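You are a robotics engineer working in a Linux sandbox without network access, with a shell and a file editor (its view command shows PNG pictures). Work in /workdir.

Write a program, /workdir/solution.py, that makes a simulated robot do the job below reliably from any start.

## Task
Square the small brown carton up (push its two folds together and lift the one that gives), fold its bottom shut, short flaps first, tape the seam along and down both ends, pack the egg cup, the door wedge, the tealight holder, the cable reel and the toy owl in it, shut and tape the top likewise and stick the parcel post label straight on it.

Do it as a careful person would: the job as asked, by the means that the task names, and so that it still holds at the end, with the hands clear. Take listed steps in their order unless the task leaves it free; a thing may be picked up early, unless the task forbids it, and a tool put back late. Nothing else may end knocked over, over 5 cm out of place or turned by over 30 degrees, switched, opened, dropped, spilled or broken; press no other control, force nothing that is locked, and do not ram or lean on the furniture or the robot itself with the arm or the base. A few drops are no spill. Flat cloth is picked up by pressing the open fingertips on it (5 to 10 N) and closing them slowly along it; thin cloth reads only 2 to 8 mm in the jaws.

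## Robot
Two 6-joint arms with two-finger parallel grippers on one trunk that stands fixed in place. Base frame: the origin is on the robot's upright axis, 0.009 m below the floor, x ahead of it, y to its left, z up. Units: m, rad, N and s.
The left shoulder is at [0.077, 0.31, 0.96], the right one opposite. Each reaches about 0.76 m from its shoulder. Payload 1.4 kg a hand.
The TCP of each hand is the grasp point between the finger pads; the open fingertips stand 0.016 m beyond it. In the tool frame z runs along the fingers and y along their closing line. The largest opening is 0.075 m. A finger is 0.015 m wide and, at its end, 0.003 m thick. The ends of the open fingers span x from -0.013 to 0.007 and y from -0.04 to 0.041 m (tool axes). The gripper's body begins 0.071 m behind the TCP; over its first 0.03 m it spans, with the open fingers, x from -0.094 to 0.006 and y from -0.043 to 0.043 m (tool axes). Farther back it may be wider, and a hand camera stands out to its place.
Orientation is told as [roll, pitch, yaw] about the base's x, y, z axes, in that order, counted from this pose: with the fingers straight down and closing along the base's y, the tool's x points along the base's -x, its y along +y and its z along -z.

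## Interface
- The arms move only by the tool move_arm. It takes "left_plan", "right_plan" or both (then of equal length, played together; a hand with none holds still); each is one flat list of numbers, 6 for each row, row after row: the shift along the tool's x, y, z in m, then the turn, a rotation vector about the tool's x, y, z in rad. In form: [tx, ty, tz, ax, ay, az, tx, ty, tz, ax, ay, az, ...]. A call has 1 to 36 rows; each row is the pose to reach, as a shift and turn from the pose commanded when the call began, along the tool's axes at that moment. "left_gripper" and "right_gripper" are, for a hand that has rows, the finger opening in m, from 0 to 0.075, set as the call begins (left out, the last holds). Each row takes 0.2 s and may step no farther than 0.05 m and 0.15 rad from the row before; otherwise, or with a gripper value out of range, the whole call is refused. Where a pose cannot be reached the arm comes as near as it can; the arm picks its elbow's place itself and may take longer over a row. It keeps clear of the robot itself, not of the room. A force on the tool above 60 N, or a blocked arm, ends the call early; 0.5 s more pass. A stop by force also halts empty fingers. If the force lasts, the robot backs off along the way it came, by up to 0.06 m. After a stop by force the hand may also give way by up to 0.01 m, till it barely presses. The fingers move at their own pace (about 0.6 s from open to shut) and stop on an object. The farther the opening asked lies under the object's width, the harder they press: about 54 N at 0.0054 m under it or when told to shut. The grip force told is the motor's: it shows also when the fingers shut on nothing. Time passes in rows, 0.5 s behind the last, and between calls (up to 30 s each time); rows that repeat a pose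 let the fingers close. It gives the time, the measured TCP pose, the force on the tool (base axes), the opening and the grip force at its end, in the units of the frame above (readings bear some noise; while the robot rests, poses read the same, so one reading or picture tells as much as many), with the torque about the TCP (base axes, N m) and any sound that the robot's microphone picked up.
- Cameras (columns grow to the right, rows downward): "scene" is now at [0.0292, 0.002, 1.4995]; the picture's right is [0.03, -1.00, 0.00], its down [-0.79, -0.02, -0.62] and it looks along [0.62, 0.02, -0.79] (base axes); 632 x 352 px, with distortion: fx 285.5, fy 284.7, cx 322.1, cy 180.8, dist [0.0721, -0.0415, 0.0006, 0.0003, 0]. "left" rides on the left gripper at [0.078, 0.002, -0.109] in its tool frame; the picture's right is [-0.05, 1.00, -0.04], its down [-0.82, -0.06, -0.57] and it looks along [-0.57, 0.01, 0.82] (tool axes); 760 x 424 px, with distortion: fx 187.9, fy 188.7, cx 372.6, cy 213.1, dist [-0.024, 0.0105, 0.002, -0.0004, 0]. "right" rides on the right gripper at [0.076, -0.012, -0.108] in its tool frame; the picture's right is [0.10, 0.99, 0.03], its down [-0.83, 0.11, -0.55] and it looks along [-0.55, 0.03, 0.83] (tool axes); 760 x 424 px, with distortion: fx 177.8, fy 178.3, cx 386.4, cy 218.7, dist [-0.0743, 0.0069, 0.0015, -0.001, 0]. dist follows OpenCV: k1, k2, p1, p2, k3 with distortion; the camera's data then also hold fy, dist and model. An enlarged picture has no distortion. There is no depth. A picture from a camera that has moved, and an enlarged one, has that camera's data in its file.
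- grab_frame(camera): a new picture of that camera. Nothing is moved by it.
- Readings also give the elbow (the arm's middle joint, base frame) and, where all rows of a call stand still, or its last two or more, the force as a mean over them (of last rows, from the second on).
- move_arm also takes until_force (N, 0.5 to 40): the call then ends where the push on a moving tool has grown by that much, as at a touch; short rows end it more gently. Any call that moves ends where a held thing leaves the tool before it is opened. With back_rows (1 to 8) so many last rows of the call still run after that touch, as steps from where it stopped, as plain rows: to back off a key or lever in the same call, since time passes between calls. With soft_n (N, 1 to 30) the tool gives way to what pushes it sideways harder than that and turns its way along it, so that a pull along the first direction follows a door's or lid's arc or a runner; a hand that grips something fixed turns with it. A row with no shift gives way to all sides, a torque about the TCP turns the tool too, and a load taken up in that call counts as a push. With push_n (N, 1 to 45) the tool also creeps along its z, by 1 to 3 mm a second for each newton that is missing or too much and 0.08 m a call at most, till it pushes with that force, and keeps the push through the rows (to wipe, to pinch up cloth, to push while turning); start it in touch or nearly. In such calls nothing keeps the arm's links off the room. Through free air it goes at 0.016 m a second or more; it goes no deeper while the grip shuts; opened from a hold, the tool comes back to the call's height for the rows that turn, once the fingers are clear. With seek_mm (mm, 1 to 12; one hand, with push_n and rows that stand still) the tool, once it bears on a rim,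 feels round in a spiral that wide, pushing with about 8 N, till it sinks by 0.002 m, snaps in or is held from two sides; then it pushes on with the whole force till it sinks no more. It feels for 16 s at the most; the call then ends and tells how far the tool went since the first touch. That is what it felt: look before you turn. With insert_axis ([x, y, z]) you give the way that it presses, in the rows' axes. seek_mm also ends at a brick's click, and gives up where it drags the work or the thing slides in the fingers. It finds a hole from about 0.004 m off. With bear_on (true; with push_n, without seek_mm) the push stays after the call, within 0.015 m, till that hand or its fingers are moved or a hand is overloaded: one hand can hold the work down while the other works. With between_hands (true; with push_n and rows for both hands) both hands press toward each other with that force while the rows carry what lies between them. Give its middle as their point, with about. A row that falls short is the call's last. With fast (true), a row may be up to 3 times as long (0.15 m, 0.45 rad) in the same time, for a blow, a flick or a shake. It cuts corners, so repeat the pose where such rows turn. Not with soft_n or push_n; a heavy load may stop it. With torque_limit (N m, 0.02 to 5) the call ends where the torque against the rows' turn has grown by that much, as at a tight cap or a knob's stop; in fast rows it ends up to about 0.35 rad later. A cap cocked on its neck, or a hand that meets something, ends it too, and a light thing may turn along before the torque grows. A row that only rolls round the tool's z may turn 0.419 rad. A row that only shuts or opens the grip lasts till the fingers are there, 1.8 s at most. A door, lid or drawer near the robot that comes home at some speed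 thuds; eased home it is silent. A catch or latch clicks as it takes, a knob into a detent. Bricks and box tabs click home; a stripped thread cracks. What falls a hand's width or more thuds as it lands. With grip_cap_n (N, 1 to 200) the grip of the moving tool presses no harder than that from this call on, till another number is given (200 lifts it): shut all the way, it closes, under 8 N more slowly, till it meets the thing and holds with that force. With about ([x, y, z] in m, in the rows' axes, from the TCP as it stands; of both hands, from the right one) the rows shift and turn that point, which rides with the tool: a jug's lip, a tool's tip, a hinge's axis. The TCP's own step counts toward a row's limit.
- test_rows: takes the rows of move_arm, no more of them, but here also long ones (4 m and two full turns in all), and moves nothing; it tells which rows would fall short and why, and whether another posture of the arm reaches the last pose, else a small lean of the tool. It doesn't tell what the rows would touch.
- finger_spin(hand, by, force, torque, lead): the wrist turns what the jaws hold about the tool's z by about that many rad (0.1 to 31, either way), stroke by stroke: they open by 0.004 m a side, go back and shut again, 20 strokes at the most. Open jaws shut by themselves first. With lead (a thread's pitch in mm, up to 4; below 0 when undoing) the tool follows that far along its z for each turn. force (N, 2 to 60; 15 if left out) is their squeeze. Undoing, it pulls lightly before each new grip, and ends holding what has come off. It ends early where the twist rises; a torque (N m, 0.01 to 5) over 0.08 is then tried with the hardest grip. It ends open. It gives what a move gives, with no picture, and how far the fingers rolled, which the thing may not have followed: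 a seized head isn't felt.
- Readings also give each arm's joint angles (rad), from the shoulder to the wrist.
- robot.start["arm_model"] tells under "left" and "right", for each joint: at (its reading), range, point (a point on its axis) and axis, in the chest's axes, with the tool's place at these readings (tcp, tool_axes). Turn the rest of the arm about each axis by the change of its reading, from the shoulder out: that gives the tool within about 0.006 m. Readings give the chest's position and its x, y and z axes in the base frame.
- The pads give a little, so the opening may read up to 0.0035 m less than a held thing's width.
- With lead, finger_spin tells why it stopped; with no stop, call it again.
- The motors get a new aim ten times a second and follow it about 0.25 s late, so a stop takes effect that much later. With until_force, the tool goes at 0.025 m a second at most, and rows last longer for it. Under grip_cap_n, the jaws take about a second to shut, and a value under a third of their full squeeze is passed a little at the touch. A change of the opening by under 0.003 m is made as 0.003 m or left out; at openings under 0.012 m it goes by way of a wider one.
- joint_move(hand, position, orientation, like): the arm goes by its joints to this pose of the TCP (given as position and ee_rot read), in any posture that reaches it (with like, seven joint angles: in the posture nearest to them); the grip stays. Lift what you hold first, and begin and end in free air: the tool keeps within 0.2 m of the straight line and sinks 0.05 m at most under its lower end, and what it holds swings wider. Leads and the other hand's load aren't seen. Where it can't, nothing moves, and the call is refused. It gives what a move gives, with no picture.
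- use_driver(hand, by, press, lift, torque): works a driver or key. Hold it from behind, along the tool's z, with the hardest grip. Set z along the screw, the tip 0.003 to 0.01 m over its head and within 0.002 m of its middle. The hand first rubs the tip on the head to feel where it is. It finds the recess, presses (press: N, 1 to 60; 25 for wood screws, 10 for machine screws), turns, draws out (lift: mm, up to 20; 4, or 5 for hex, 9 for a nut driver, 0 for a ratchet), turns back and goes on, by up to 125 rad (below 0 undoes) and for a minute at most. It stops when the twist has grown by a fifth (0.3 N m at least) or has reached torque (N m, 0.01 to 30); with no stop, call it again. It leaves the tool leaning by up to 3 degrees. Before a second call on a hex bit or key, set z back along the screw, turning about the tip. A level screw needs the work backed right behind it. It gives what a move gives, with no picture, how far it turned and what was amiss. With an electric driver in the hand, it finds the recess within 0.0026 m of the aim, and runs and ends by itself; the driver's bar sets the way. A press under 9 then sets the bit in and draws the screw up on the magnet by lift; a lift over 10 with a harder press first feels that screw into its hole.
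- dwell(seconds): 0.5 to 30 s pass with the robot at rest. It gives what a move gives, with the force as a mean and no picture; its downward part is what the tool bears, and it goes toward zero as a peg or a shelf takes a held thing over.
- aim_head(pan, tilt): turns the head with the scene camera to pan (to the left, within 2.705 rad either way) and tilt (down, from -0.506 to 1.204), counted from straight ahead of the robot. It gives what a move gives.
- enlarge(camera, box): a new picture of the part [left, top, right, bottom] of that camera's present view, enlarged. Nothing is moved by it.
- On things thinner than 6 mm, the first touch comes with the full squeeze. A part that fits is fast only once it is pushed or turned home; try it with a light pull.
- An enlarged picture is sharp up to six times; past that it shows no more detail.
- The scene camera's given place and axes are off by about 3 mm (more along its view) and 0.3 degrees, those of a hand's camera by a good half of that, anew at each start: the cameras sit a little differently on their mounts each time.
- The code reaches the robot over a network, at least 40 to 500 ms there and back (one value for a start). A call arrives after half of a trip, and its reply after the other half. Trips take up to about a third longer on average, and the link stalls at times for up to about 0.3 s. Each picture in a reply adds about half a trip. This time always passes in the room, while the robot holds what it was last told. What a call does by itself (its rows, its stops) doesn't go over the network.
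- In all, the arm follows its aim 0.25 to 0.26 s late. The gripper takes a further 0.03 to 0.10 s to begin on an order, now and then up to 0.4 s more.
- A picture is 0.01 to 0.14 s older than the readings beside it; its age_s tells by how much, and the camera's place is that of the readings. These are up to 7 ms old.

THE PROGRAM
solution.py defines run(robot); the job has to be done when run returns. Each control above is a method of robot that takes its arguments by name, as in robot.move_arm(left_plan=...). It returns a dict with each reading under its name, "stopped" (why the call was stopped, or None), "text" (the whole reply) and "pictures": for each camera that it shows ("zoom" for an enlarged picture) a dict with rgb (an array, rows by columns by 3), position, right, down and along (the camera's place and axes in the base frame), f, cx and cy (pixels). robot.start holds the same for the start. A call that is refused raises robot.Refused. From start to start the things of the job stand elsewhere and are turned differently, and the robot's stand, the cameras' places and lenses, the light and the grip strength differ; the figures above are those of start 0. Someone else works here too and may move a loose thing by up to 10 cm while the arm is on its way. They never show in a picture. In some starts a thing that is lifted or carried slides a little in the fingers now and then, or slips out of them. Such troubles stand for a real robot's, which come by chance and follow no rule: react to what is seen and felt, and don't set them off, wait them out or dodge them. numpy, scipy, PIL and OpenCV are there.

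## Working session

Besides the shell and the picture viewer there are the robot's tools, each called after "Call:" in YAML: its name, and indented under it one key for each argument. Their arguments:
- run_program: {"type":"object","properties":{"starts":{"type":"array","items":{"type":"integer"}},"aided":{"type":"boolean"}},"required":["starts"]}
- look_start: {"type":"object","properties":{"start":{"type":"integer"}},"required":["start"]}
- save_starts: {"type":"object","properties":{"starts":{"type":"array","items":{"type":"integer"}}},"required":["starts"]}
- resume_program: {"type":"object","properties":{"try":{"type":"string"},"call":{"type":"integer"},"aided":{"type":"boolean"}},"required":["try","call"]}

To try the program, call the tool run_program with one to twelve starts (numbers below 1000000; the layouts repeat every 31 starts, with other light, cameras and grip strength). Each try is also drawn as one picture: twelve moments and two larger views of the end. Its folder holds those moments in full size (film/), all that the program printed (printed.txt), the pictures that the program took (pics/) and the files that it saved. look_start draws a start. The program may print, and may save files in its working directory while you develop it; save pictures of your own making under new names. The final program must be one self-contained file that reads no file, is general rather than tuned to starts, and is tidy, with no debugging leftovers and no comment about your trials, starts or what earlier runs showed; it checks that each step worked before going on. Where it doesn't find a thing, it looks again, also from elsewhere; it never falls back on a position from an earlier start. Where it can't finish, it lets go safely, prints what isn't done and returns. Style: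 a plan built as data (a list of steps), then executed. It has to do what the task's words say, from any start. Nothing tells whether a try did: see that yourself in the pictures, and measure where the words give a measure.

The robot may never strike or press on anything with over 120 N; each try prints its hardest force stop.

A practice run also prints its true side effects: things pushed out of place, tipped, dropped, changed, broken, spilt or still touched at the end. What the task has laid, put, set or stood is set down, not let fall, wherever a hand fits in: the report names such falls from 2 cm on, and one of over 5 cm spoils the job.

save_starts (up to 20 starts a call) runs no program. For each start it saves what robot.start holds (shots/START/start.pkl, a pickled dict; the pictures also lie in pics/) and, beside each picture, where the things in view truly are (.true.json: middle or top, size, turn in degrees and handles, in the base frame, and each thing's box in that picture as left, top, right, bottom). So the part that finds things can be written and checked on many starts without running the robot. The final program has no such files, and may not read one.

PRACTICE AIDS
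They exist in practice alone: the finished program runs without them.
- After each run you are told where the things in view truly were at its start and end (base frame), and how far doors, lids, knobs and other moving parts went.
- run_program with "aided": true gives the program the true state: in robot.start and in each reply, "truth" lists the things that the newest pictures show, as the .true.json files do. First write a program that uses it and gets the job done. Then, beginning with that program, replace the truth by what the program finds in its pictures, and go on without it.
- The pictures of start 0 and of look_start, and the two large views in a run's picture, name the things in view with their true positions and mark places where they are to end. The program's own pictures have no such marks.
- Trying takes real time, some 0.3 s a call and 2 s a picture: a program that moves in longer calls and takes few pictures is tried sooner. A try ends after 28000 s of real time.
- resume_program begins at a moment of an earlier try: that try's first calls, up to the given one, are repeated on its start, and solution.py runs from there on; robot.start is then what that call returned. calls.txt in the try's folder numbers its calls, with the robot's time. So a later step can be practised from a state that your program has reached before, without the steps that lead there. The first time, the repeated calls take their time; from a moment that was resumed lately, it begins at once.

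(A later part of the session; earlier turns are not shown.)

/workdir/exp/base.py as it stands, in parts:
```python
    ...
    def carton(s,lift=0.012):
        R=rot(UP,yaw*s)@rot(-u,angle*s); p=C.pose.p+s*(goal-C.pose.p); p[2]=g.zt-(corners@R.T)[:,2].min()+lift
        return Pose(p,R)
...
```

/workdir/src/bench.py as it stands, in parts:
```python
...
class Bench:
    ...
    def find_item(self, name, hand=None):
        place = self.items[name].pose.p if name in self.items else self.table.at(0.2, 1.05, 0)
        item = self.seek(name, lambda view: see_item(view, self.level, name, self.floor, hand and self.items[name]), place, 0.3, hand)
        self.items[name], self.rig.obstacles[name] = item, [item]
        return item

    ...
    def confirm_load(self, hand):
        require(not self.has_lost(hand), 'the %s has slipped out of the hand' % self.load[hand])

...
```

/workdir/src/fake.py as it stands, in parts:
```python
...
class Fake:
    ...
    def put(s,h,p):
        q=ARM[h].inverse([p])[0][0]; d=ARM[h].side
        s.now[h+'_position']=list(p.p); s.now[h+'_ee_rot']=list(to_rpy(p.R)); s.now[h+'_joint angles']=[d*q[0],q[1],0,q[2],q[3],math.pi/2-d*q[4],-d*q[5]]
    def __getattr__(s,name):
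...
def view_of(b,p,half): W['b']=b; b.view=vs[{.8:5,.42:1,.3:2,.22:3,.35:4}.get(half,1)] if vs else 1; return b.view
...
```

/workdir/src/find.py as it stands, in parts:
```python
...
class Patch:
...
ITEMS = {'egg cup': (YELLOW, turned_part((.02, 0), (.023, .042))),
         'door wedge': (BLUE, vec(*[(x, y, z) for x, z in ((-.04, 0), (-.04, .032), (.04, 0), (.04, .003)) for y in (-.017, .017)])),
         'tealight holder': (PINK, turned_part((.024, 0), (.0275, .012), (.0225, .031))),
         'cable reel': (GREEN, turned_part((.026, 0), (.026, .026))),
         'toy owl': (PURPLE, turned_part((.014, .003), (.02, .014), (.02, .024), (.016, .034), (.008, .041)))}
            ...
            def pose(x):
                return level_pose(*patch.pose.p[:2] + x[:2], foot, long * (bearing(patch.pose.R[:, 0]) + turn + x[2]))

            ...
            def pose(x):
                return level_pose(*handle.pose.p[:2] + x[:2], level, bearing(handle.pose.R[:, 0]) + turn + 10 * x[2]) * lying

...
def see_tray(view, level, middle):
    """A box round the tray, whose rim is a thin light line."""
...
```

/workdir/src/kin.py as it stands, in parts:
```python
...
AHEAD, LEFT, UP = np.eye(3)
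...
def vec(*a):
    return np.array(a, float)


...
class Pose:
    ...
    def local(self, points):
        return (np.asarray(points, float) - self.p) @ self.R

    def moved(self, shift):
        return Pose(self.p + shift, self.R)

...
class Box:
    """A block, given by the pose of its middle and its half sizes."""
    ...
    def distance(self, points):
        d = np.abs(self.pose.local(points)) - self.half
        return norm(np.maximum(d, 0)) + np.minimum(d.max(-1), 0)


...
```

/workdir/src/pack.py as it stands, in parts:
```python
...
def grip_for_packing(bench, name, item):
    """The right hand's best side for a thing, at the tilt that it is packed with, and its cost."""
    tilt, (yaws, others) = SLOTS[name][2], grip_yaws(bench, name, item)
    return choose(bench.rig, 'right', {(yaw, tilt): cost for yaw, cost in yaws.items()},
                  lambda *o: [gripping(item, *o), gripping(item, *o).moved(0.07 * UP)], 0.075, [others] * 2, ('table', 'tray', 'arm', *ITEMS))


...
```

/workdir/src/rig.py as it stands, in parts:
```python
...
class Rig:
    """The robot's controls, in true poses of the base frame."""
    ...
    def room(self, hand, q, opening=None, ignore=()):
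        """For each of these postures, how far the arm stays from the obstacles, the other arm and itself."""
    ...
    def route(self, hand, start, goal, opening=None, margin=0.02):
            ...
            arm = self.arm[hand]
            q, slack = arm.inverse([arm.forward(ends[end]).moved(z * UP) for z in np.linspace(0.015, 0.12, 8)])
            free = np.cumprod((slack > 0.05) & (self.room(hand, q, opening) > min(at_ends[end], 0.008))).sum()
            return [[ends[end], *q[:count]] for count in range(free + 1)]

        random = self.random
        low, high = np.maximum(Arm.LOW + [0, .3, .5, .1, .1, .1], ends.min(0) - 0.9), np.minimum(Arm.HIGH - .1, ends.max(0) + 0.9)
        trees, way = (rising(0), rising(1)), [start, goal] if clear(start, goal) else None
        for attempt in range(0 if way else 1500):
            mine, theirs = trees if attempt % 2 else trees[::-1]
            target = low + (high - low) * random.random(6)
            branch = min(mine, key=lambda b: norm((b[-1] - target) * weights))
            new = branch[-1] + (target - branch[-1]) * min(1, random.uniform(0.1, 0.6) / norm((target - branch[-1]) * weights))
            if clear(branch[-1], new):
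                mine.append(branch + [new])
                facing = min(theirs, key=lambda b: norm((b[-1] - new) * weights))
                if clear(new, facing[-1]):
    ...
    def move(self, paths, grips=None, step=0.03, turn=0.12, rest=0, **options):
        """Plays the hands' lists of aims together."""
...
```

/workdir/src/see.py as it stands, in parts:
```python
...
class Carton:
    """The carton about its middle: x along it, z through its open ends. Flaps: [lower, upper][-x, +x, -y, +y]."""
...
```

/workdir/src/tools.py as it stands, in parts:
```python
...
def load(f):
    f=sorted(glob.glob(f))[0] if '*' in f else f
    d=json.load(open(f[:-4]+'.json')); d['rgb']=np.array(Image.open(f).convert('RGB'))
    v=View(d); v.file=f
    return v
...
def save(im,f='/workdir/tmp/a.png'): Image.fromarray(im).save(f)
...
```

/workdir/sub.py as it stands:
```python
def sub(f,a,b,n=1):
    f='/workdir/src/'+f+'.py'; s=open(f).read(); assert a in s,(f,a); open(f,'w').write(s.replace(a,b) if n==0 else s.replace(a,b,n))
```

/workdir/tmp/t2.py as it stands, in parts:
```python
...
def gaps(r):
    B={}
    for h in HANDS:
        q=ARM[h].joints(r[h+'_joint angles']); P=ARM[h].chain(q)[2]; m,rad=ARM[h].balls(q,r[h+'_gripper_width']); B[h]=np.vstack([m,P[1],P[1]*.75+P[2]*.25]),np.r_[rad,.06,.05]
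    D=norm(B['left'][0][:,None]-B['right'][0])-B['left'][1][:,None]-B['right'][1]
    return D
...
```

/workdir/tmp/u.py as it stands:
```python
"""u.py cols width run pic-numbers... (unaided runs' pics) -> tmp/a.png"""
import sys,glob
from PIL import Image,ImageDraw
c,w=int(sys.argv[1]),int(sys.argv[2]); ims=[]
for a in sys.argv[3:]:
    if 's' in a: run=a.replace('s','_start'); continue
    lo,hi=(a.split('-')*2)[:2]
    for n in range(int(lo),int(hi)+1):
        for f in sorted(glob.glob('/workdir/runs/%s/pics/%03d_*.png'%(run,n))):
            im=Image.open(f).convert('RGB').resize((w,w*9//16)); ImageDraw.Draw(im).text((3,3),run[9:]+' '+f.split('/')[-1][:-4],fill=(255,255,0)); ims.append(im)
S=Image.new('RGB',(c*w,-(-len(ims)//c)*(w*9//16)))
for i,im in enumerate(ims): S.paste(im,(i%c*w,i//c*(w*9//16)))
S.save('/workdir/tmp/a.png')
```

View /workdir/tmp/a.png

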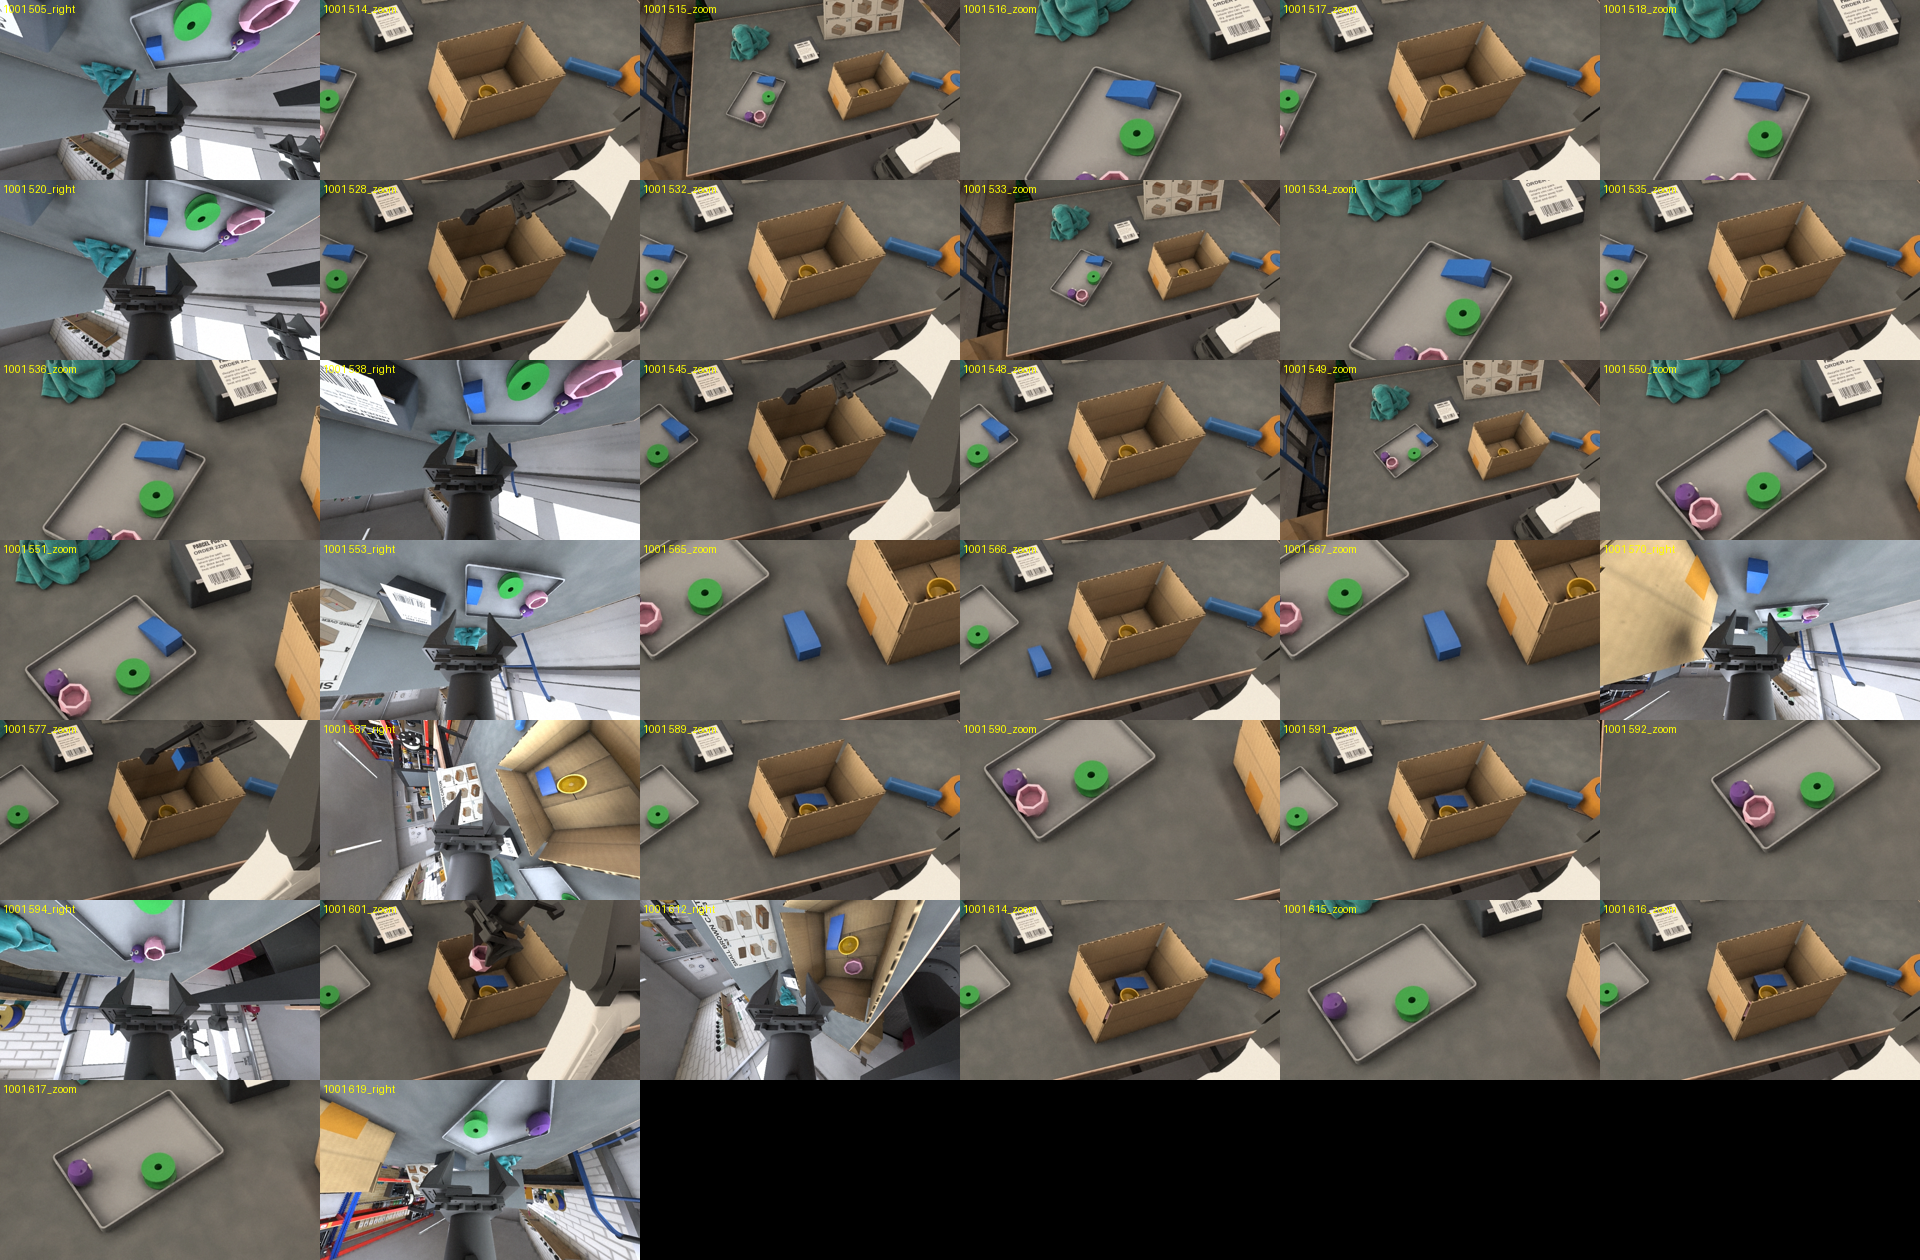

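```bash
cd /workdir && cat > tmp/ends.py <<'E'
"""ends.py run...: the right hand's views of the taped ends (unaided runs)"""
import sys,glob,json,numpy as np
from PIL import Image,ImageDraw
ims=[]
for run in sys.argv[1:]:
    for f in sorted(glob.glob('/workdir/runs/%s/pics/*_right.png'%run.replace('s','_start'))):
        n=int(f.split('/')[-1].split('_')[0]); d=json.load(open(f[:-4]+'.json'))
        if n>200 and d['along'][1]>0.15 and d['position'][1]<-0.33 and 0.84<d['position'][2]<1.1: print(run,n,np.round(d['position'],2),np.round(d['along'],1))
E
python3 tmp/ends.py 071s1001 071s1008 071s1011
```

```text
071s1001 243 [ 0.29 -0.79  0.95] [ 0.3  0.5 -0.8]
071s1001 280 [ 0.33 -0.52  0.99] [0.5 0.9 0.2]
071s1001 323 [ 0.29 -0.79  0.96] [ 0.3  0.5 -0.8]
071s1001 357 [ 0.45 -0.52  1.02] [ 0.6  0.5 -0.7]
071s1001 364 [ 0.29 -0.79  0.95] [ 0.3  0.5 -0.8]
071s1001 483 [ 0.36 -0.45  1.06] [ 0.1  0.7 -0.7]
071s1001 612 [ 0.31 -0.44  1.05] [ 0.7  0.5 -0.6]
071s1001 784 [ 0.29 -0.79  0.96] [ 0.3  0.5 -0.8]
071s1001 818 [ 0.38 -0.49  0.98] [ 0.3  0.9 -0.4]
071s1001 867 [ 0.3  -0.79  0.96] [ 0.3  0.5 -0.8]
071s1001 901 [ 0.35 -0.53  0.96] [0.4 0.9 0. ]
071s1001 937 [ 0.31 -0.78  0.97] [ 0.2  0.4 -0.9]
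071s1008 268 [ 0.48 -0.66  0.96] [-0.   0.6 -0.8]
071s1008 304 [ 0.41 -0.42  1.04] [ 0.3  0.9 -0.2]
071s1008 346 [ 0.48 -0.66  0.96] [-0.   0.6 -0.8]
071s1008 382 [ 0.43 -0.42  1.05] [ 0.5  0.8 -0.2]
071s1008 751 [ 0.48 -0.66  0.96] [-0.   0.6 -0.8]
071s1008 789 [ 0.49 -0.44  0.98] [ 0.2  0.9 -0.3]
071s1008 830 [ 0.48 -0.66  0.96] [-0.   0.6 -0.8]
071s1008 866 [ 0.46 -0.47  0.94] [ 0.3  0.9 -0.2]
071s1008 875 [ 0.48 -0.67  0.96] [-0.   0.6 -0.8]
071s1008 909 [ 0.51 -0.47  0.93] [0.  1.  0.3]
071s1011 281 [ 0.45 -0.69  0.95] [ 0.2  0.6 -0.8]
071s1011 317 [ 0.46 -0.43  1.07] [ 0.4  0.3 -0.9]
071s1011 358 [ 0.45 -0.69  0.95] [ 0.2  0.6 -0.8]
071s1011 394 [ 0.45 -0.35  1.05] [ 0.1  1.  -0.3]
071s1011 411 [ 0.45 -0.69  0.95] [ 0.2  0.6 -0.8]
071s1011 634 [ 0.43 -0.4   1.07] [ 0.2  0.8 -0.6]
071s1011 799 [ 0.45 -0.69  0.95] [ 0.2  0.6 -0.8]
071s1011 834 [ 0.48 -0.46  0.99] [-0.  1. -0.]
071s1011 875 [ 0.45 -0.69  0.95] [ 0.2  0.6 -0.8]
071s1011 910 [ 0.46 -0.51  0.92] [ 0.5  0.9 -0.1]
```

```bash
cd /workdir && ls runs/071_start1001/pics | grep "^\(39\|40\).*right.png" | tr '\n' ' '; ls runs/071_start1011/pics | grep "^44.*right.png"; python3 tmp/u.py 3 640 071s1001 357 071s1008 866 071s1011 394 071s1001 398 071s1008 909 071s1011 446-447; grep -n "^def taped" -A8 src/find.py
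```

```text
399_right.png 447_right.png
388:def taped(view, level, lid, points):
389-    """At which of these points, in the lid's axes, there is tape, which is of a deeper colour than the card on both sides."""
390-    saturation = cv2.GaussianBlur(shades(view, level)[..., 1], (0, 0), 1.5)
391-    on, beside = (trace(view, saturation, lid.at(points[:, None] + np.outer((-aside, aside), LEFT))) for aside in (0.007, 0.055))
392-    log('tape', np.round(on.max(1) - np.median(beside.max(1)), 2))  # DEV
393-    return on.max(1) > np.median(beside.max(1)) + 0.1
394-
395-
396-def see_quarter_turns(view, level, carton):
```

View /workdir/tmp/a.png

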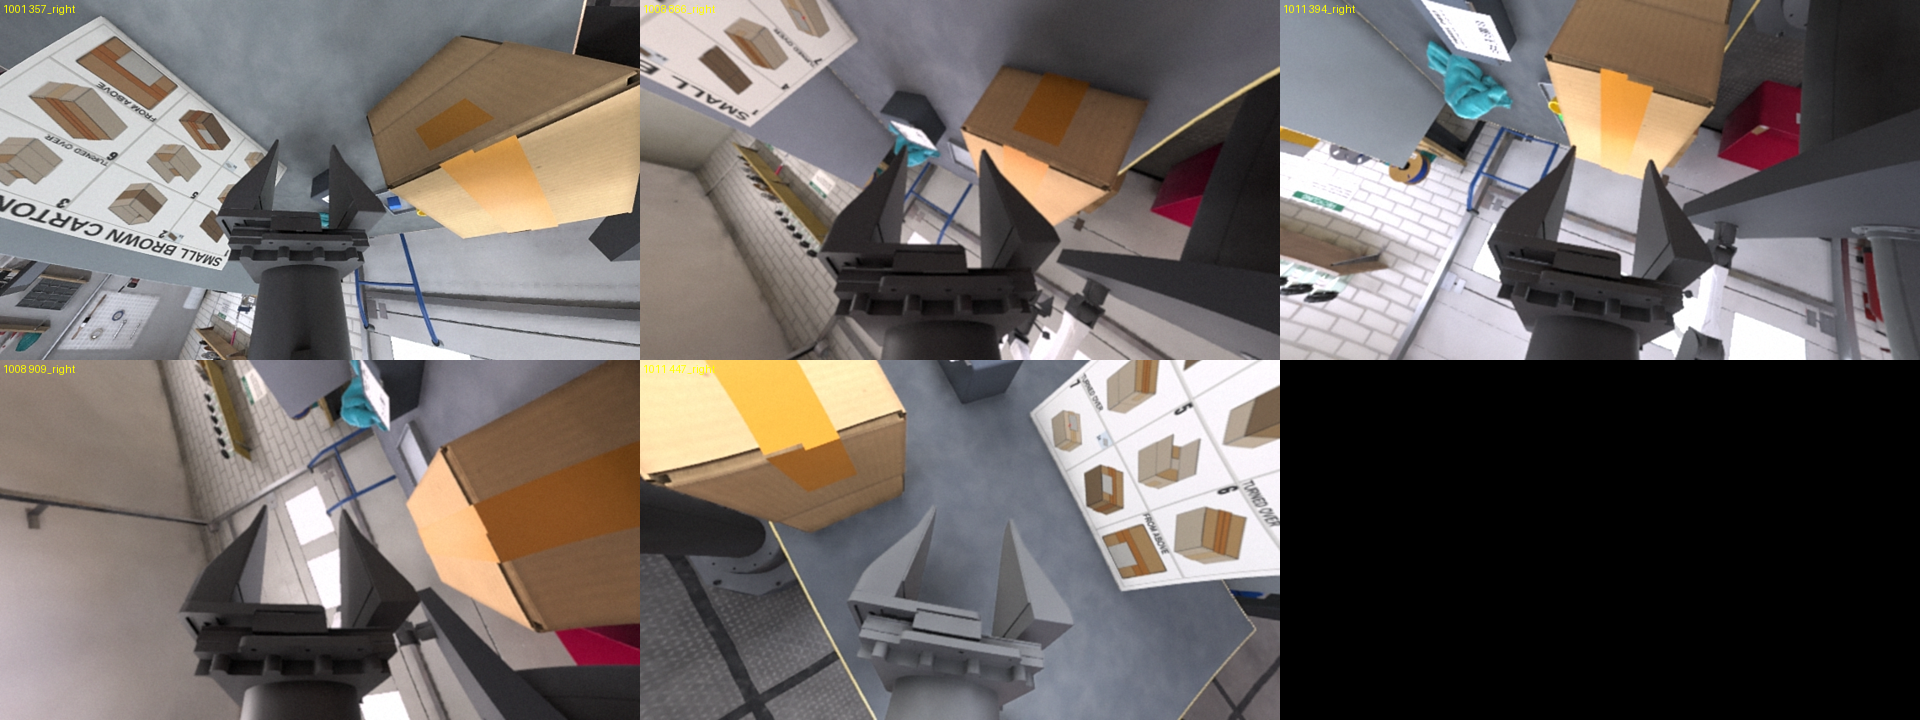

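```bash
cd /workdir && cat > tmp/fin.py <<'E'
"""fin.py run: the last close picture of the carton in each try -> tmp/a.png"""
import sys,glob,json,numpy as np,cv2
from PIL import Image,ImageDraw
ims=[]
for d in sorted(glob.glob('/workdir/runs/%s_start*'%sys.argv[1])):
    for f in sorted(glob.glob(d+'/pics/*_zoom.png'),key=lambda f:-int(f.split('/')[-1].split('_')[0])):
        im=Image.open(f).convert('RGB'); a=np.array(im); h,w=a.shape[:2]
        hsv=cv2.cvtColor(a[h//3:2*h//3,3*w//8:5*w//8],cv2.COLOR_RGB2HSV)
        if ((hsv[...,0]>5)&(hsv[...,0]<30)&(hsv[...,1]>60)).mean()>.45 and ((hsv[...,0]>95)&(hsv[...,0]<125)&(hsv[...,1]>110)).mean()<.01: break
    im=im.crop((w//5,0,4*w//5,h)).resize((400,375)); ImageDraw.Draw(im).text((3,3),d[-4:]+' '+f.split('/')[-1],fill=(255,255,0)); ims.append(im)
S=Image.new('RGB',(1600,375*-(-len(ims)//4)))
for i,im in enumerate(ims): S.paste(im,(i%4*400,i//4*375))
S.save('/workdir/tmp/a.png')
E
python3 tmp/fin.py 071
```

```text
(no output)
```

View /workdir/tmp/a.png

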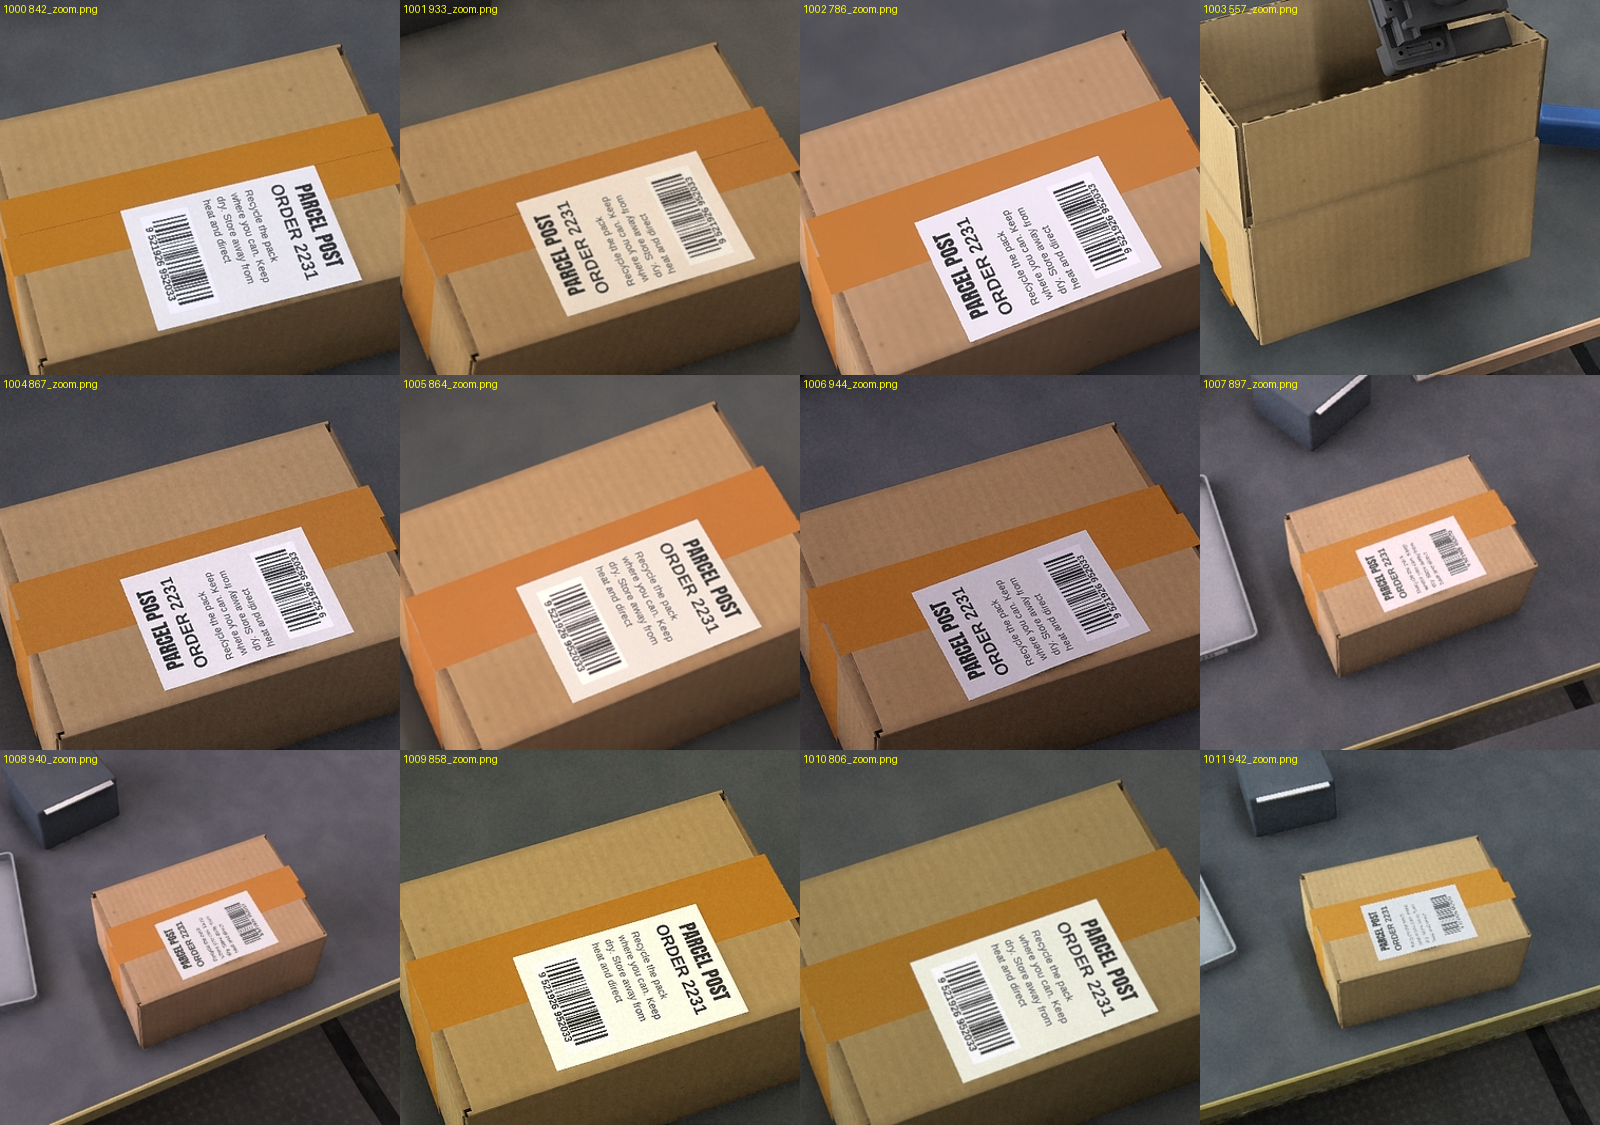

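```bash
cd /workdir && grep -n "class Carton" -A75 src/find.py | sed -n 1,80p
```

```text
(no output)
```

```bash
cd /workdir && grep -n "class Carton" -A72 src/*.py | cut -d- -f3- | cut -c1-170 | sed -n 1,75p
```

```text
src/see.py:8:class Carton:
    """The carton about its middle: x along it, z through its open ends. Flaps: [lower, upper][-x, +x, -y, +y]."""
    LENGTH, WIDTH, HEIGHT, FLAP, BOARD = 0.22, 0.15, 0.101, 0.0757, 0.0035

    def __init__(self, pose, corner=2 * DEG, flaps=None):
        self.pose, self.corner = pose, corner
        self.flaps = np.zeros((2, 4)) if flaps is None else np.array(flaps, float)

    def wall(self, side):
        """A wall's middle, with y pointing inward."""
        along = vec(self.LENGTH / 2, 0, 0)
        across = self.WIDTH / 2 * vec(-math.cos(self.corner), math.sin(self.corner), 0)
        middle, span = ((-along, -across), (along, across), (-across, along), (across, -along))[side]
        R = rot(UP, bearing(span))
        return self.pose * Pose(middle - self.BOARD / 2 * R[:, 1], R)

    def panels(self):
        """Each wall, followed by its lower flap and its upper flap."""
        boxes = []
        for side in range(4):
            wall = self.wall(side)
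            span, rim = (self.WIDTH / 2, self.HEIGHT / 2 - self.BOARD) if side < 2 else (self.LENGTH / 2, self.HEIGHT / 2)
            boxes.append(Box(wall, (span, self.BOARD / 2, rim)))
            for end, angle in zip((-1, 1), self.flaps[:, side]):
                flap = wall * Pose(end * rim * UP, rot(AHEAD, -end * angle)) * Pose(end * self.FLAP / 2 * UP)
                boxes.append(Box(flap, (span - 0.003, self.BOARD / 2, self.FLAP / 2)))
        return boxes

    def at(self, pose):
        return Carton(pose, self.corner, self.flaps)

    def folded(self, angles):
        """The same with some upper flaps at other angles, given in degrees for each side."""
        carton = self.at(self.pose)
        for side, angle in angles.items():
            carton.flaps[1, side] = angle * DEG
        return carton

    def resting(self, level):
        lowest = min(box.pose.p[2] - np.abs(box.pose.R[2]) @ box.half for box in self.panels())
        return self.at(self.pose.moved((level - lowest) * UP))

    def renamed(self):
        """The same standing carton, told with z up and x to the robot's right."""
        R, corner, flaps = self.pose.R, self.corner, self.flaps
        if R[2, 2] < -0.5:
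            R, corner, flaps = R * [1, -1, -1], math.pi - corner, flaps[::-1, [0, 1, 3, 2]]
        if R[1, 0] > 0:
            R, flaps = R * [-1, -1, 1], flaps[:, [1, 0, 3, 2]]
        return Carton(Pose(self.pose.p, R), corner, flaps)

    def on_wall(self, side, force, height=0.0, along=0.0):
        """A point on a wall's outside, and a push on it."""
        wall = self.wall(side)
        return wall.at(along, -self.BOARD / 2, height), force * wall.R[:, 1]

    def on_flap(self, side, force, radius=0.058, along=0.0):
        """A point on an upper flap's outside, and a push on it."""
        flap = self.panels()[3 * side + 2].pose
        return flap.at(along, -self.BOARD / 2, radius - self.FLAP / 2), force * flap.R[:, 1]

    def lid(self):
        """The middle of the shut upper end."""
        return Pose(self.pose.p + (self.HEIGHT + self.BOARD) / 2 * UP, rot(UP, bearing(self.pose.R[:, 0])))


def ray_depths(eye, rays, boxes):
    """How far along each ray it meets the first of these boxes."""
    nearest = np.full(len(rays), np.inf)
    for box in boxes:
        start, d = box.pose.local(eye), rays @ box.pose.R + 1e-12
        a, b = (-box.half - start) / d, (box.half - start) / d
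        enter, leave = np.minimum(a, b).max(1), np.maximum(a, b).min(1)
```

```bash
cd /workdir && cat > tmp/e.py <<'E'
from sub import sub
sub('see',"""    def at(self, pose):
        return Carton(""","""    def inside(self):
        return Box(self.pose, vec(self.LENGTH, self.WIDTH * math.sin(self.corner), self.HEIGHT) / 2)

    def at(self, pose):
        return Carton(""")
sub('bench','''        """The height that a loose thing stands at there; None where none can be seen, being off the table or behind something."""
        boxes = [Box(box.pose, box.half + 0.005) for name in ('carton', 'tape gun') for box in self.rig.obstacles.get(name, ())]
''','''        """The height that a loose thing stands at there; None off the table, in the carton or behind something."""
        boxes = [Box(box.pose, box.half + 0.005) for name in ('carton', 'tape gun') for box in self.rig.obstacles.get(name, ())]
        boxes.append(self.carton.inside())
''')
sub('bench','''    def find_gun(self, hand=None):''','''    def find_tray(self, near):
        self.tray = see_tray(self.view_of(near, 0.3), self.level, near)
        self.rig.obstacles['tray'] = [self.tray]

    def find_gun(self, hand=None):''')
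sub('bench','''    middle = np.mean([bench.find_item(name).pose.p for name in ITEMS], 0)
    bench.tray = see_tray(bench.view_of(middle, 0.3), bench.level, middle)
    rig.obstacles['tray'] = [bench.tray]
''','''    bench.find_tray(np.mean([bench.find_item(name).pose.p for name in ITEMS], 0))
''')
sub('pack','''        gaps.append(abs((bench.tray.half - np.abs(bench.tray.pose.local(tips)))[:, :2].min()) if bench.tray.distance(item.pose.p) > 0.03
                    else max(0, (bench.tray.half - np.abs(bench.tray.pose.local(tips)))[:, :2].min()))
''','''        insets = (bench.tray.half - np.abs(bench.tray.pose.local(tips)))[:, :2].min(1)
        gaps.append(max(0, insets.min() - 0.009, -insets.max() - 0.003))
''')
sub('pack','''        grip, cost = grip_for_packing(bench, name, bench.find_item(name))
        if cost > 0.6:
''','''        if bench.attempt:
            bench.find_tray(bench.tray.pose.p)
        grip, cost = grip_for_packing(bench, name, bench.find_item(name))
        if cost > 0.6 or bench.attempt and bench.tray.distance(bench.items[name].pose.p) < 0.03:
''')
sub('carry','''    rig.move({hand: pose.moved(0.07 * UP)}, step=0.015, rest=1)
''','''    rig.move({hand: pose.moved(0.07 * UP)}, step=0.015, rest=1)
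    bench.confirm_load(hand)
''')
E
PYTHONPATH=. python3 tmp/e.py && ./mk FAILS=18 && CL=3 LIM=9 ./dry 9 11 14 2 | cut -c1-170; grep -a -h "pass over" tmp/fake{9,11,14,2}/log.txt | cut -c1-80 | head -20; cat tmp/pk.py | head -30
```

```text
9 sim 2246 s, cpu 77 s 
  fold the long bottom: steer 13.3 l 2,2,2,2,2,2,2,1,1,1,1,1,1,2 r 1,1,1,2,1,0,0,0,0,0,0,0,0,0 
  fold the long top: steer 14.7 l 5,5,5,5,5,5,5,1,1,1,1,1,1,2 r 1,1,1,2,1,0,0,0,0,0,0,0,0,0 
  fold the long top: XXXXX the left arm finds no free way call 476 
  fold the long top: steer 16.3 l 5,5,5,6,6,6,5,1,1,1,1,2,3,2 r 2,2,2,2,2,1,1,1,0,0,1,1,1,0 
  label plan ((4.96), 'right', (1, -20), 36, (32, 180, -1, 0))
11
14
2 sim 2142 s, cpu 51 s 
  fold the short top: XXXXX the right arm finds no free way call 435
pass over left (105, 28, 0) [0.13 0.13]
pass over right (180, 40, 0) [2.87 1.33]
pass over left (105, 22, 0) [1.07 1.01]
pass over left (60, 16, 0) [0.01 0.19]
pass over left (20, 16, 0) [ 0.42 22.79]
pass over left (150, -8, 0) [0.37 2.67]
pass over left (75, 16, 0) [0.01 0.71]
pass over left (150, 16, 0) [0.19 0.86]
pass over left (135, 34, 0) [0.59 0.3 ]
pass over left (200, 46, 0) [0.89 9.38]
pass over right (240, 46, 0) [1.46 0.44]
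pass over left (135, 34, 0) [0.19 0.78]
pass over left (135, 16, 0) [1.01 1.15]
pass over left (90, 16, 0) [0.01 0.13]
pass over left (-20, 16, 0) [ 0.35 11.38]
pass over left (120, 16, 0) [0.01 0.92]
pass over left (150, 16, 0) [0.01 0.25]
pass over left (150, 16, 0) [0.28 0.61]
import glob,re,sys
for d in sorted(sum((glob.glob('/workdir/runs/%s_start*'%p) for p in sys.argv[1:]),[])):
    L=open(d+'/log.txt').read(); o=[]
    for part in L.split('===== ')[1:]:
        if not part.startswith('pack'): continue
        st=re.findall(r'^>> \[([^\]]*)\] \[[^\]]*\] \[[^\]]*\] \[([^\]]*)\]',part,re.M)
        if len(st)>=6:
            x=[float(s[1].split(',')[0]) for s in st]; y=[float(s[1].split(',')[1]) for s in st]
            o.append('%s %s c%.0f,%.0f%s'%(part[9:11],','.join('%d'%float(v) for v in st[5][0].split()),1000*(x[5]-x[0]),1000*(y[5]-y[0]),' L'+max(re.findall(r'leant on something, up to (\d+)',part),key=int) if 'leant' in part else ''))
    if o: print(d[-10:].split('start')[1],'|'.join(o))
```

```bash
cd /workdir && cat src/fold.py; grep -a -B3 "XXXXX" tmp/fake2/log.txt tmp/fake9/log.txt | cut -c1-150; grep -n "def failed_step" -A10 src/dev.py
```

```text
from square import *  # LOCAL

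# ---------------------------------------------------------------- folding the flaps

SHORT_PINCHES = {(offset, slant, side): abs(slant) / 100 + 2 * abs(offset) for offset in (-0.02, 0, 0.02, 0.04) for slant, side in PINCHES}
LONG_PINCHES = {(offset, -side * slant, side): slant / 100 + 2 * offset for offset in (0.08, 0.088) for slant in (72, 80, 88) for side in (1, -1)}


def part_way(way, place):
    k = min(int(place), len(way) - 2)
    return way[k].toward(way[k + 1], place - k)


def bend(bench, ways, leaders):
    """Plays the touches only as fast as the leading fingertips get on, keeping those on their arcs."""
    rig, last = bench.rig, len(ways['left']) - 1
    places = np.linspace(0, last, 10 * last + 1)
    arcs = {h: np.array([part_way(ways[h], place).at(TIP) for place in places]) for h in leaders}
    done, gain, slack, offsets = 0.0, 1.0, 0.006, {h: np.zeros(3) for h in ways}
    for _ in range(4 * last):
        goal, reached, left_over = min(done + 1.1, last), [], []
        rig.move({h: Aim(part_way(way, goal).moved(offsets[h]), np.clip(gain * part_way(way, min(done + 0.8, last)).force, -24, 24))
                  for h, way in ways.items()}, step=0.01, turn=0.09, rest=1)
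        for h in leaders:
            misses = arcs[h] - rig.pose(h).at(TIP)
            k = norm(misses).argmin()
            require(norm(misses[k]) < 0.026, 'a fingertip has slipped off its flap')
            offsets[h] = np.clip(offsets[h] + 0.8 * misses[k], -0.02, 0.02)
            reached.append(places[k])
            left_over.append(norm(arcs[h][-1] - arcs[h][k]))
            state(bench, '%.1f %.1f gain %.2f %s' % (goal, places[k], gain, np.round(misses[k] * 1000)))  # DEV
        slack += 0.0012 * (goal == last)
        if goal == last and max(left_over) < slack:
            return
        if min(reached) < goal - 0.3:
            gain = min(1.5, 1.1 * gain)
        done = min(reached)
    raise Failed('a flap does not give')


def lift_off(bench):
    """Takes both hands up and away from the carton and looks at it."""
    rig = bench.rig
    rig.move({h: [eased(rig.aim[h]), rig.aim[h].moved(0.07 * UP)] for h in HANDS}, step=0.015)
    rig.park()
    return bench.find_carton()


def folding(carton, side, force, along=0.0):
    """Touches that fold a flap level (the far one by its edge), those that back the opposite wall, and the scenes."""
    outward, pushes, backs, scenes = -carton.wall(side).R[:, 1], [], [], []
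    for angle, share in zip(np.linspace(carton.flaps[1, side] / DEG, 90, 7), (0.15, 0.8, 1, 1, 1, 1, 1.3)):
        bent, slope = carton.folded({side: angle}), (max(angle, 42) if side == FAR else angle) * DEG
        point = bent.on_flap(side, 0, Carton.FLAP, along)[0] + np.interp(angle, (30, 60), (0.013, 0.019 if side == FAR else 0.014)) * leaning(outward, slope)
        pushes.append(Touch(point, share * force * leaning(outward, slope - 90 * DEG), side == FAR and angle < 50))
        backs.append(Touch(*carton.on_wall(side ^ 1, 0.3 + share * force * math.cos(slope), 0.035, -along / 3)))
        scenes.append(bent.panels())
    return pushes, backs, scenes


def on_board(board, offset, slant, side, rise):
    """A pinch on an upper flap, so far from its middle, slanted along it and with the camera to this side; or the pose this high over it."""
    return board.pose * Pose([side * offset, 0, 0.022 + rise], axes(leaning(AHEAD, slant * DEG), side * AHEAD))


def crease(bench, flap, peak, force, pinches):
    """Pinches an upright flap and rolls it in to this peak, bearing down; a push would shear, slide or tip the carton."""
    carton, index, first, rest = bench.carton, 3 * flap + 2, bench.carton.flaps[1, flap] / DEG, peak / 2
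    if first > 15:
        return
    stages = [(first, 0.05, 0), (first, 0, 0), (first + 2, 0, force), (rest, 0, force), (peak, 0, force), (rest, 0, 0), (rest, 0, 0), (rest, 0.055, 0)]
    boards = [carton.folded({flap: angle}).panels()[index] for angle, _, _ in stages]

    def poses(*pinch):
        return [Aim(on_board(board, *pinch, rise), -down * UP) for board, (_, rise, down) in zip(boards, stages)]

    others = [box for k, box in enumerate(carton.panels()) if k != index]
    lead_by_flap(bench, pinches, poses, carton.folded({flap: rest - 3}), [others] * len(stages))
    require(bench.carton.flaps[1, flap] > 15 * DEG, 'a flap has not creased')


def straighten(bench):
    """Twists the right end by its flap, with the near wall backed, till the carton is square; else the short flaps jam between the long ones."""
    rig = bench.rig
    for extra in (4, 7, 10):
        carton = bench.carton
        skew, boards = carton.corner - 90 * DEG, carton.panels()
        if skew < 3 * DEG or carton.flaps[1, RIGHT_END] > 50 * DEG:
            return
        board, (point, push) = boards.pop(3 * RIGHT_END + 2), carton.on_wall(NEAR, 1.2, 0.02, -0.085)

        def poses(*pinch):
            above, start = (on_board(board, *pinch, rise) for rise in (0.05, 0))
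            end, away = (pose.turned(UP, skew + extra * DEG, carton.wall(RIGHT_END).p) for pose in (start, above))
            return [above, start, Aim(end, -push), end, away]

        way = poses(*choose(rig, 'right', SHORT_PINCHES, poses, 0.003, [boards] * 5, ('carton', 'arm'))[0])
        rig.travel('right', way[0], 0.05)
        take_hold(bench, steer(rig, {'left': [Touch(point, push / 4)]}, [boards]))
        lead(rig, 'right', way, 0.05, 25)
        bench.find_carton()
        state(bench, 'straightened')  # DEV


def fold_short_flaps(bench, peak, seconds):
    """Card springs back, so both short flaps are bent well past level, to this peak, and held there."""
    rig = bench.rig
    set_carton(bench, bench.spot)
    for side in (LEFT_END, RIGHT_END):
        crease(bench, side, 55, 4, SHORT_PINCHES)
    straighten(bench)
    carton = bench.carton

    def bent(angle):
        return carton.folded({LEFT_END: angle, RIGHT_END: angle})

    cartons = [bent(angle) for angle in np.linspace(min(carton.flaps[1, :2].min() / DEG, 60), peak, 7)]
    ways = steer(rig, {hand: [Touch(*c.on_flap(side, min(4, 1 + 1.5 * k))) for k, c in enumerate(cartons)]
                       for side, hand in enumerate(HANDS)}, [c.panels() for c in cartons])
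    take_hold(bench, ways)
    bench.expect(bent(90), carton)
    bend(bench, ways, HANDS)
    rig.wait(seconds)
    state(bench, 'held')  # DEV
    rig.move({h: [eased(aim, 0.004) for aim in ways[h][:1:-1]] for h in HANDS}, step=0.012)
    require(lift_off(bench).flaps[1, :2].min() > 70 * DEG, 'the short flaps have sprung back')


def fold_long_flaps(bench, peak, seconds):
    """The right hand draws the far flap in and pins it while the left one folds the near flap."""
    if bench.attempt and bench.carton.flaps[1, 2:].max() < 15 * DEG:
        fold_short_flaps(bench, peak + 4 * bench.attempt, seconds)
    set_carton(bench, bench.spot, ACROSS, 0.035)
    crease(bench, NEAR, 66, 9, LONG_PINCHES)
    rig, carton = bench.rig, bench.carton
    drawn, backed, before = folding(carton, FAR, 6.3, -0.03)
    pushed, backs, after = folding(carton.folded({FAR: 90}), NEAR, 5.5, -0.01)
    pinned = [Touch(drawn[-1].point, 0.5 * back.force - 22 * UP) for back in backs]
    left, right = steer(rig, {'left': backed + pushed, 'right': drawn + pinned}, before + after).values()
    take_hold(bench, {'left': left, 'right': right})
    bench.expect(carton.folded({FAR: 52}), carton.folded({FAR: 25}), carton)
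    bend(bench, {'left': left[:7], 'right': right[:7]}, ['right'])
    rig.move({'left': [eased(left[6], 0.025), eased(left[7], 0.025)], 'right': right[7]}, step=0.012)
    rig.true_up('left')
    bench.expect(carton.folded({FAR: 52, NEAR: 52}), carton.folded({FAR: 52, NEAR: 25}), *bench.shapes)
    bend(bench, {'left': left[7:], 'right': right[7:]}, ['left'])
    rig.wait(30)
    require(lift_off(bench).flaps[1, 2:].min() > 40 * DEG, 'the long flaps have sprung back')
tmp/fake2/log.txt-choose lead right [0.04, 0.0, 1.0] 0.18
tmp/fake2/log.txt-#435 move_arm t=1404.4 
tmp/fake2/log.txt-     l [0.1000 0.5200 1.0000 | 0.0 0.0 74.5] F[0.9, 1.2, 0.1] w0.0000
tmp/fake2/log.txt:XXXXX the right arm finds no free way call 435
--
tmp/fake9/log.txt-     l [0.1000 0.5200 1.0000 | 0.0 0.0 74.5] F[-0.2, 1.0, 1.1] w0.0000
tmp/fake9/log.txt-#476 move_arm t=1717.1 {'right_gripper': 0.0}
tmp/fake9/log.txt-     r [0.4679 -0.3137 0.9393 | -15.0 -32.0 62.8] F[0.2, -0.7, 1.0] w0.0000
tmp/fake9/log.txt:XXXXX the left arm finds no free way call 476
93:def failed_step(b,trouble):
94-    log('XXXXX',trouble,'call',b.rig.n); b.fails+=1
95-    if not isinstance(trouble,Failed):
96-        import traceback; log(traceback.format_exc())
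97-    if b.carton: b.view_of(b.carton.pose.p,.42); state(b)
98-_require=require
99-def require(ok,trouble):
100-    if not ok and any(s in trouble for s in SOFT): log('SOFT',trouble)
101-    else: _require(ok,trouble)
102-def dev_begin(b,plan):
103-    b.index=b.fails=0
```

```bash
cd /workdir && cat > exp/nw.py <<'E'
_route=Rig.route
def route(self,hand,start,goal,opening=None,margin=0.02):
    try: return _route(self,hand,start,goal,opening,margin)
    except NoWay:
        import pickle,time
        st=self.random; ok=[]
        for k in range(4):
            self.random=np.random.default_rng(k+5); t=time.time()
            try: _route(self,hand,start,goal,opening,margin); ok.append((1,round(time.time()-t,1)))
            except NoWay: ok.append((0,round(time.time()-t,1)))
        self.random=st
        ends=np.array([start,goal])
        info={n:np.round(self.room(hand,ends,opening,[m for m in [*self.obstacles,'arm'] if m!=n and m!='leaflet']),3).tolist() for n in ['leaflet','stand','table','carton','tray','arm']}
        log('NOWAY',hand,ok,np.round(start,2),np.round(goal,2),info)
        r,self.robot=self.robot,None
        pickle.dump((hand,start,goal,opening,{k:[(b.pose.p,b.pose.R,b.half) for b in v] for k,v in self.obstacles.items()},{k:v for k,v in self.now.items() if k!='pictures'},self.held),open('/workdir/tmp/nw_%d.pkl'%time.time_ns(),'wb')); self.robot=r
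        raise
Rig.route=route
E
./mk FAILS=18 EXTRA=exp/nw.py && CL=30 LIM=90 ./dry 9 2 29 12 10 15 13 3 | cut -c1-170; grep -a -h NOWAY tmp/fake{9,2,29,12,10,15,13,3}/log.txt | cut -c1-330
```

```text
9 sim 2246 s, cpu 168 s 
  fold the long top: XXXXX the left arm finds no free way call 476
2 sim 2142 s, cpu 59 s 
  fold the short top: XXXXX the right arm finds no free way call 435
29
12
10
15
13
3
NOWAY right [(0, 5.4), (0, 5.4), (0, 5.4), (0, 5.3)] [-1.38 -0.02  1.76  1.4   0.    0.08] [0.02 0.07 1.72 0.75 0.11 0.94] {'leaflet': [0.049, 0.166], 'stand': [0.049, 0.152], 'table': [0.049, 0.166], 'carton': [0.049, 0.021], 'tray': [0.049, 0.166], 'arm': [0.03, 0.005]}
NOWAY right [(0, 5.0), (0, 5.0), (0, 5.1), (0, 4.9)] [-1.38 -0.02  1.76  1.4  -0.    0.08] [-0.1   0.19  1.84  0.63  0.39  1.03] {'leaflet': [0.049, 0.197], 'stand': [0.049, 0.15], 'table': [0.049, 0.181], 'carton': [0.049, 0.022], 'tray': [0.049, 0.197], 'arm': [0.028, 0.008]}
NOWAY left [(0, 7.6), (0, 7.6), (0, 7.6), (1, 7.6)] [ 1.38 -0.02  1.76  1.4  -0.   -0.08] [-1.36  0.89  1.53 -0.34  0.36 -0.2 ] {'leaflet': [0.049, 0.215], 'stand': [0.049, 0.002], 'table': [0.049, 0.055], 'carton': [0.049, 0.02], 'tray': [0.049, 0.16], 'arm': [0.049, 0.008]}
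NOWAY right [(0, 4.8), (0, 4.8), (0, 4.8), (0, 4.9)] [-1.38 -0.02  1.76  1.4  -0.    0.08] [-0.13  0.24  1.77  0.66  0.41  0.66] {'leaflet': [0.049, 0.173], 'stand': [0.049, 0.148], 'table': [0.049, 0.173], 'carton': [0.049, 0.024], 'tray': [0.049, 0.173], 'arm': [0.028, 0.008]}
NOWAY right [(1, 2.2), (1, 2.1), (1, 1.6), (1, 3.7)] [-0.65  0.94  1.77  1.26  0.84 -1.39] [ 0.61  0.44  1.41  1.29 -0.   -0.61] {'leaflet': [0.099, 0.088], 'stand': [0.098, 0.088], 'table': [0.026, 0.088], 'carton': [0.015, 0.028], 'tray': [0.099, 0.088], 'arm': [0.099, 0.088]}
```

```bash
cd /workdir && sed -i 's/range(0 if way else 1500)/range(0 if way else 2400)/' src/rig.py && ./mk FAILS=18 && CL=30 LIM=90 ./dry 20 1 | cut -c1-170
```

```text
20
1
```

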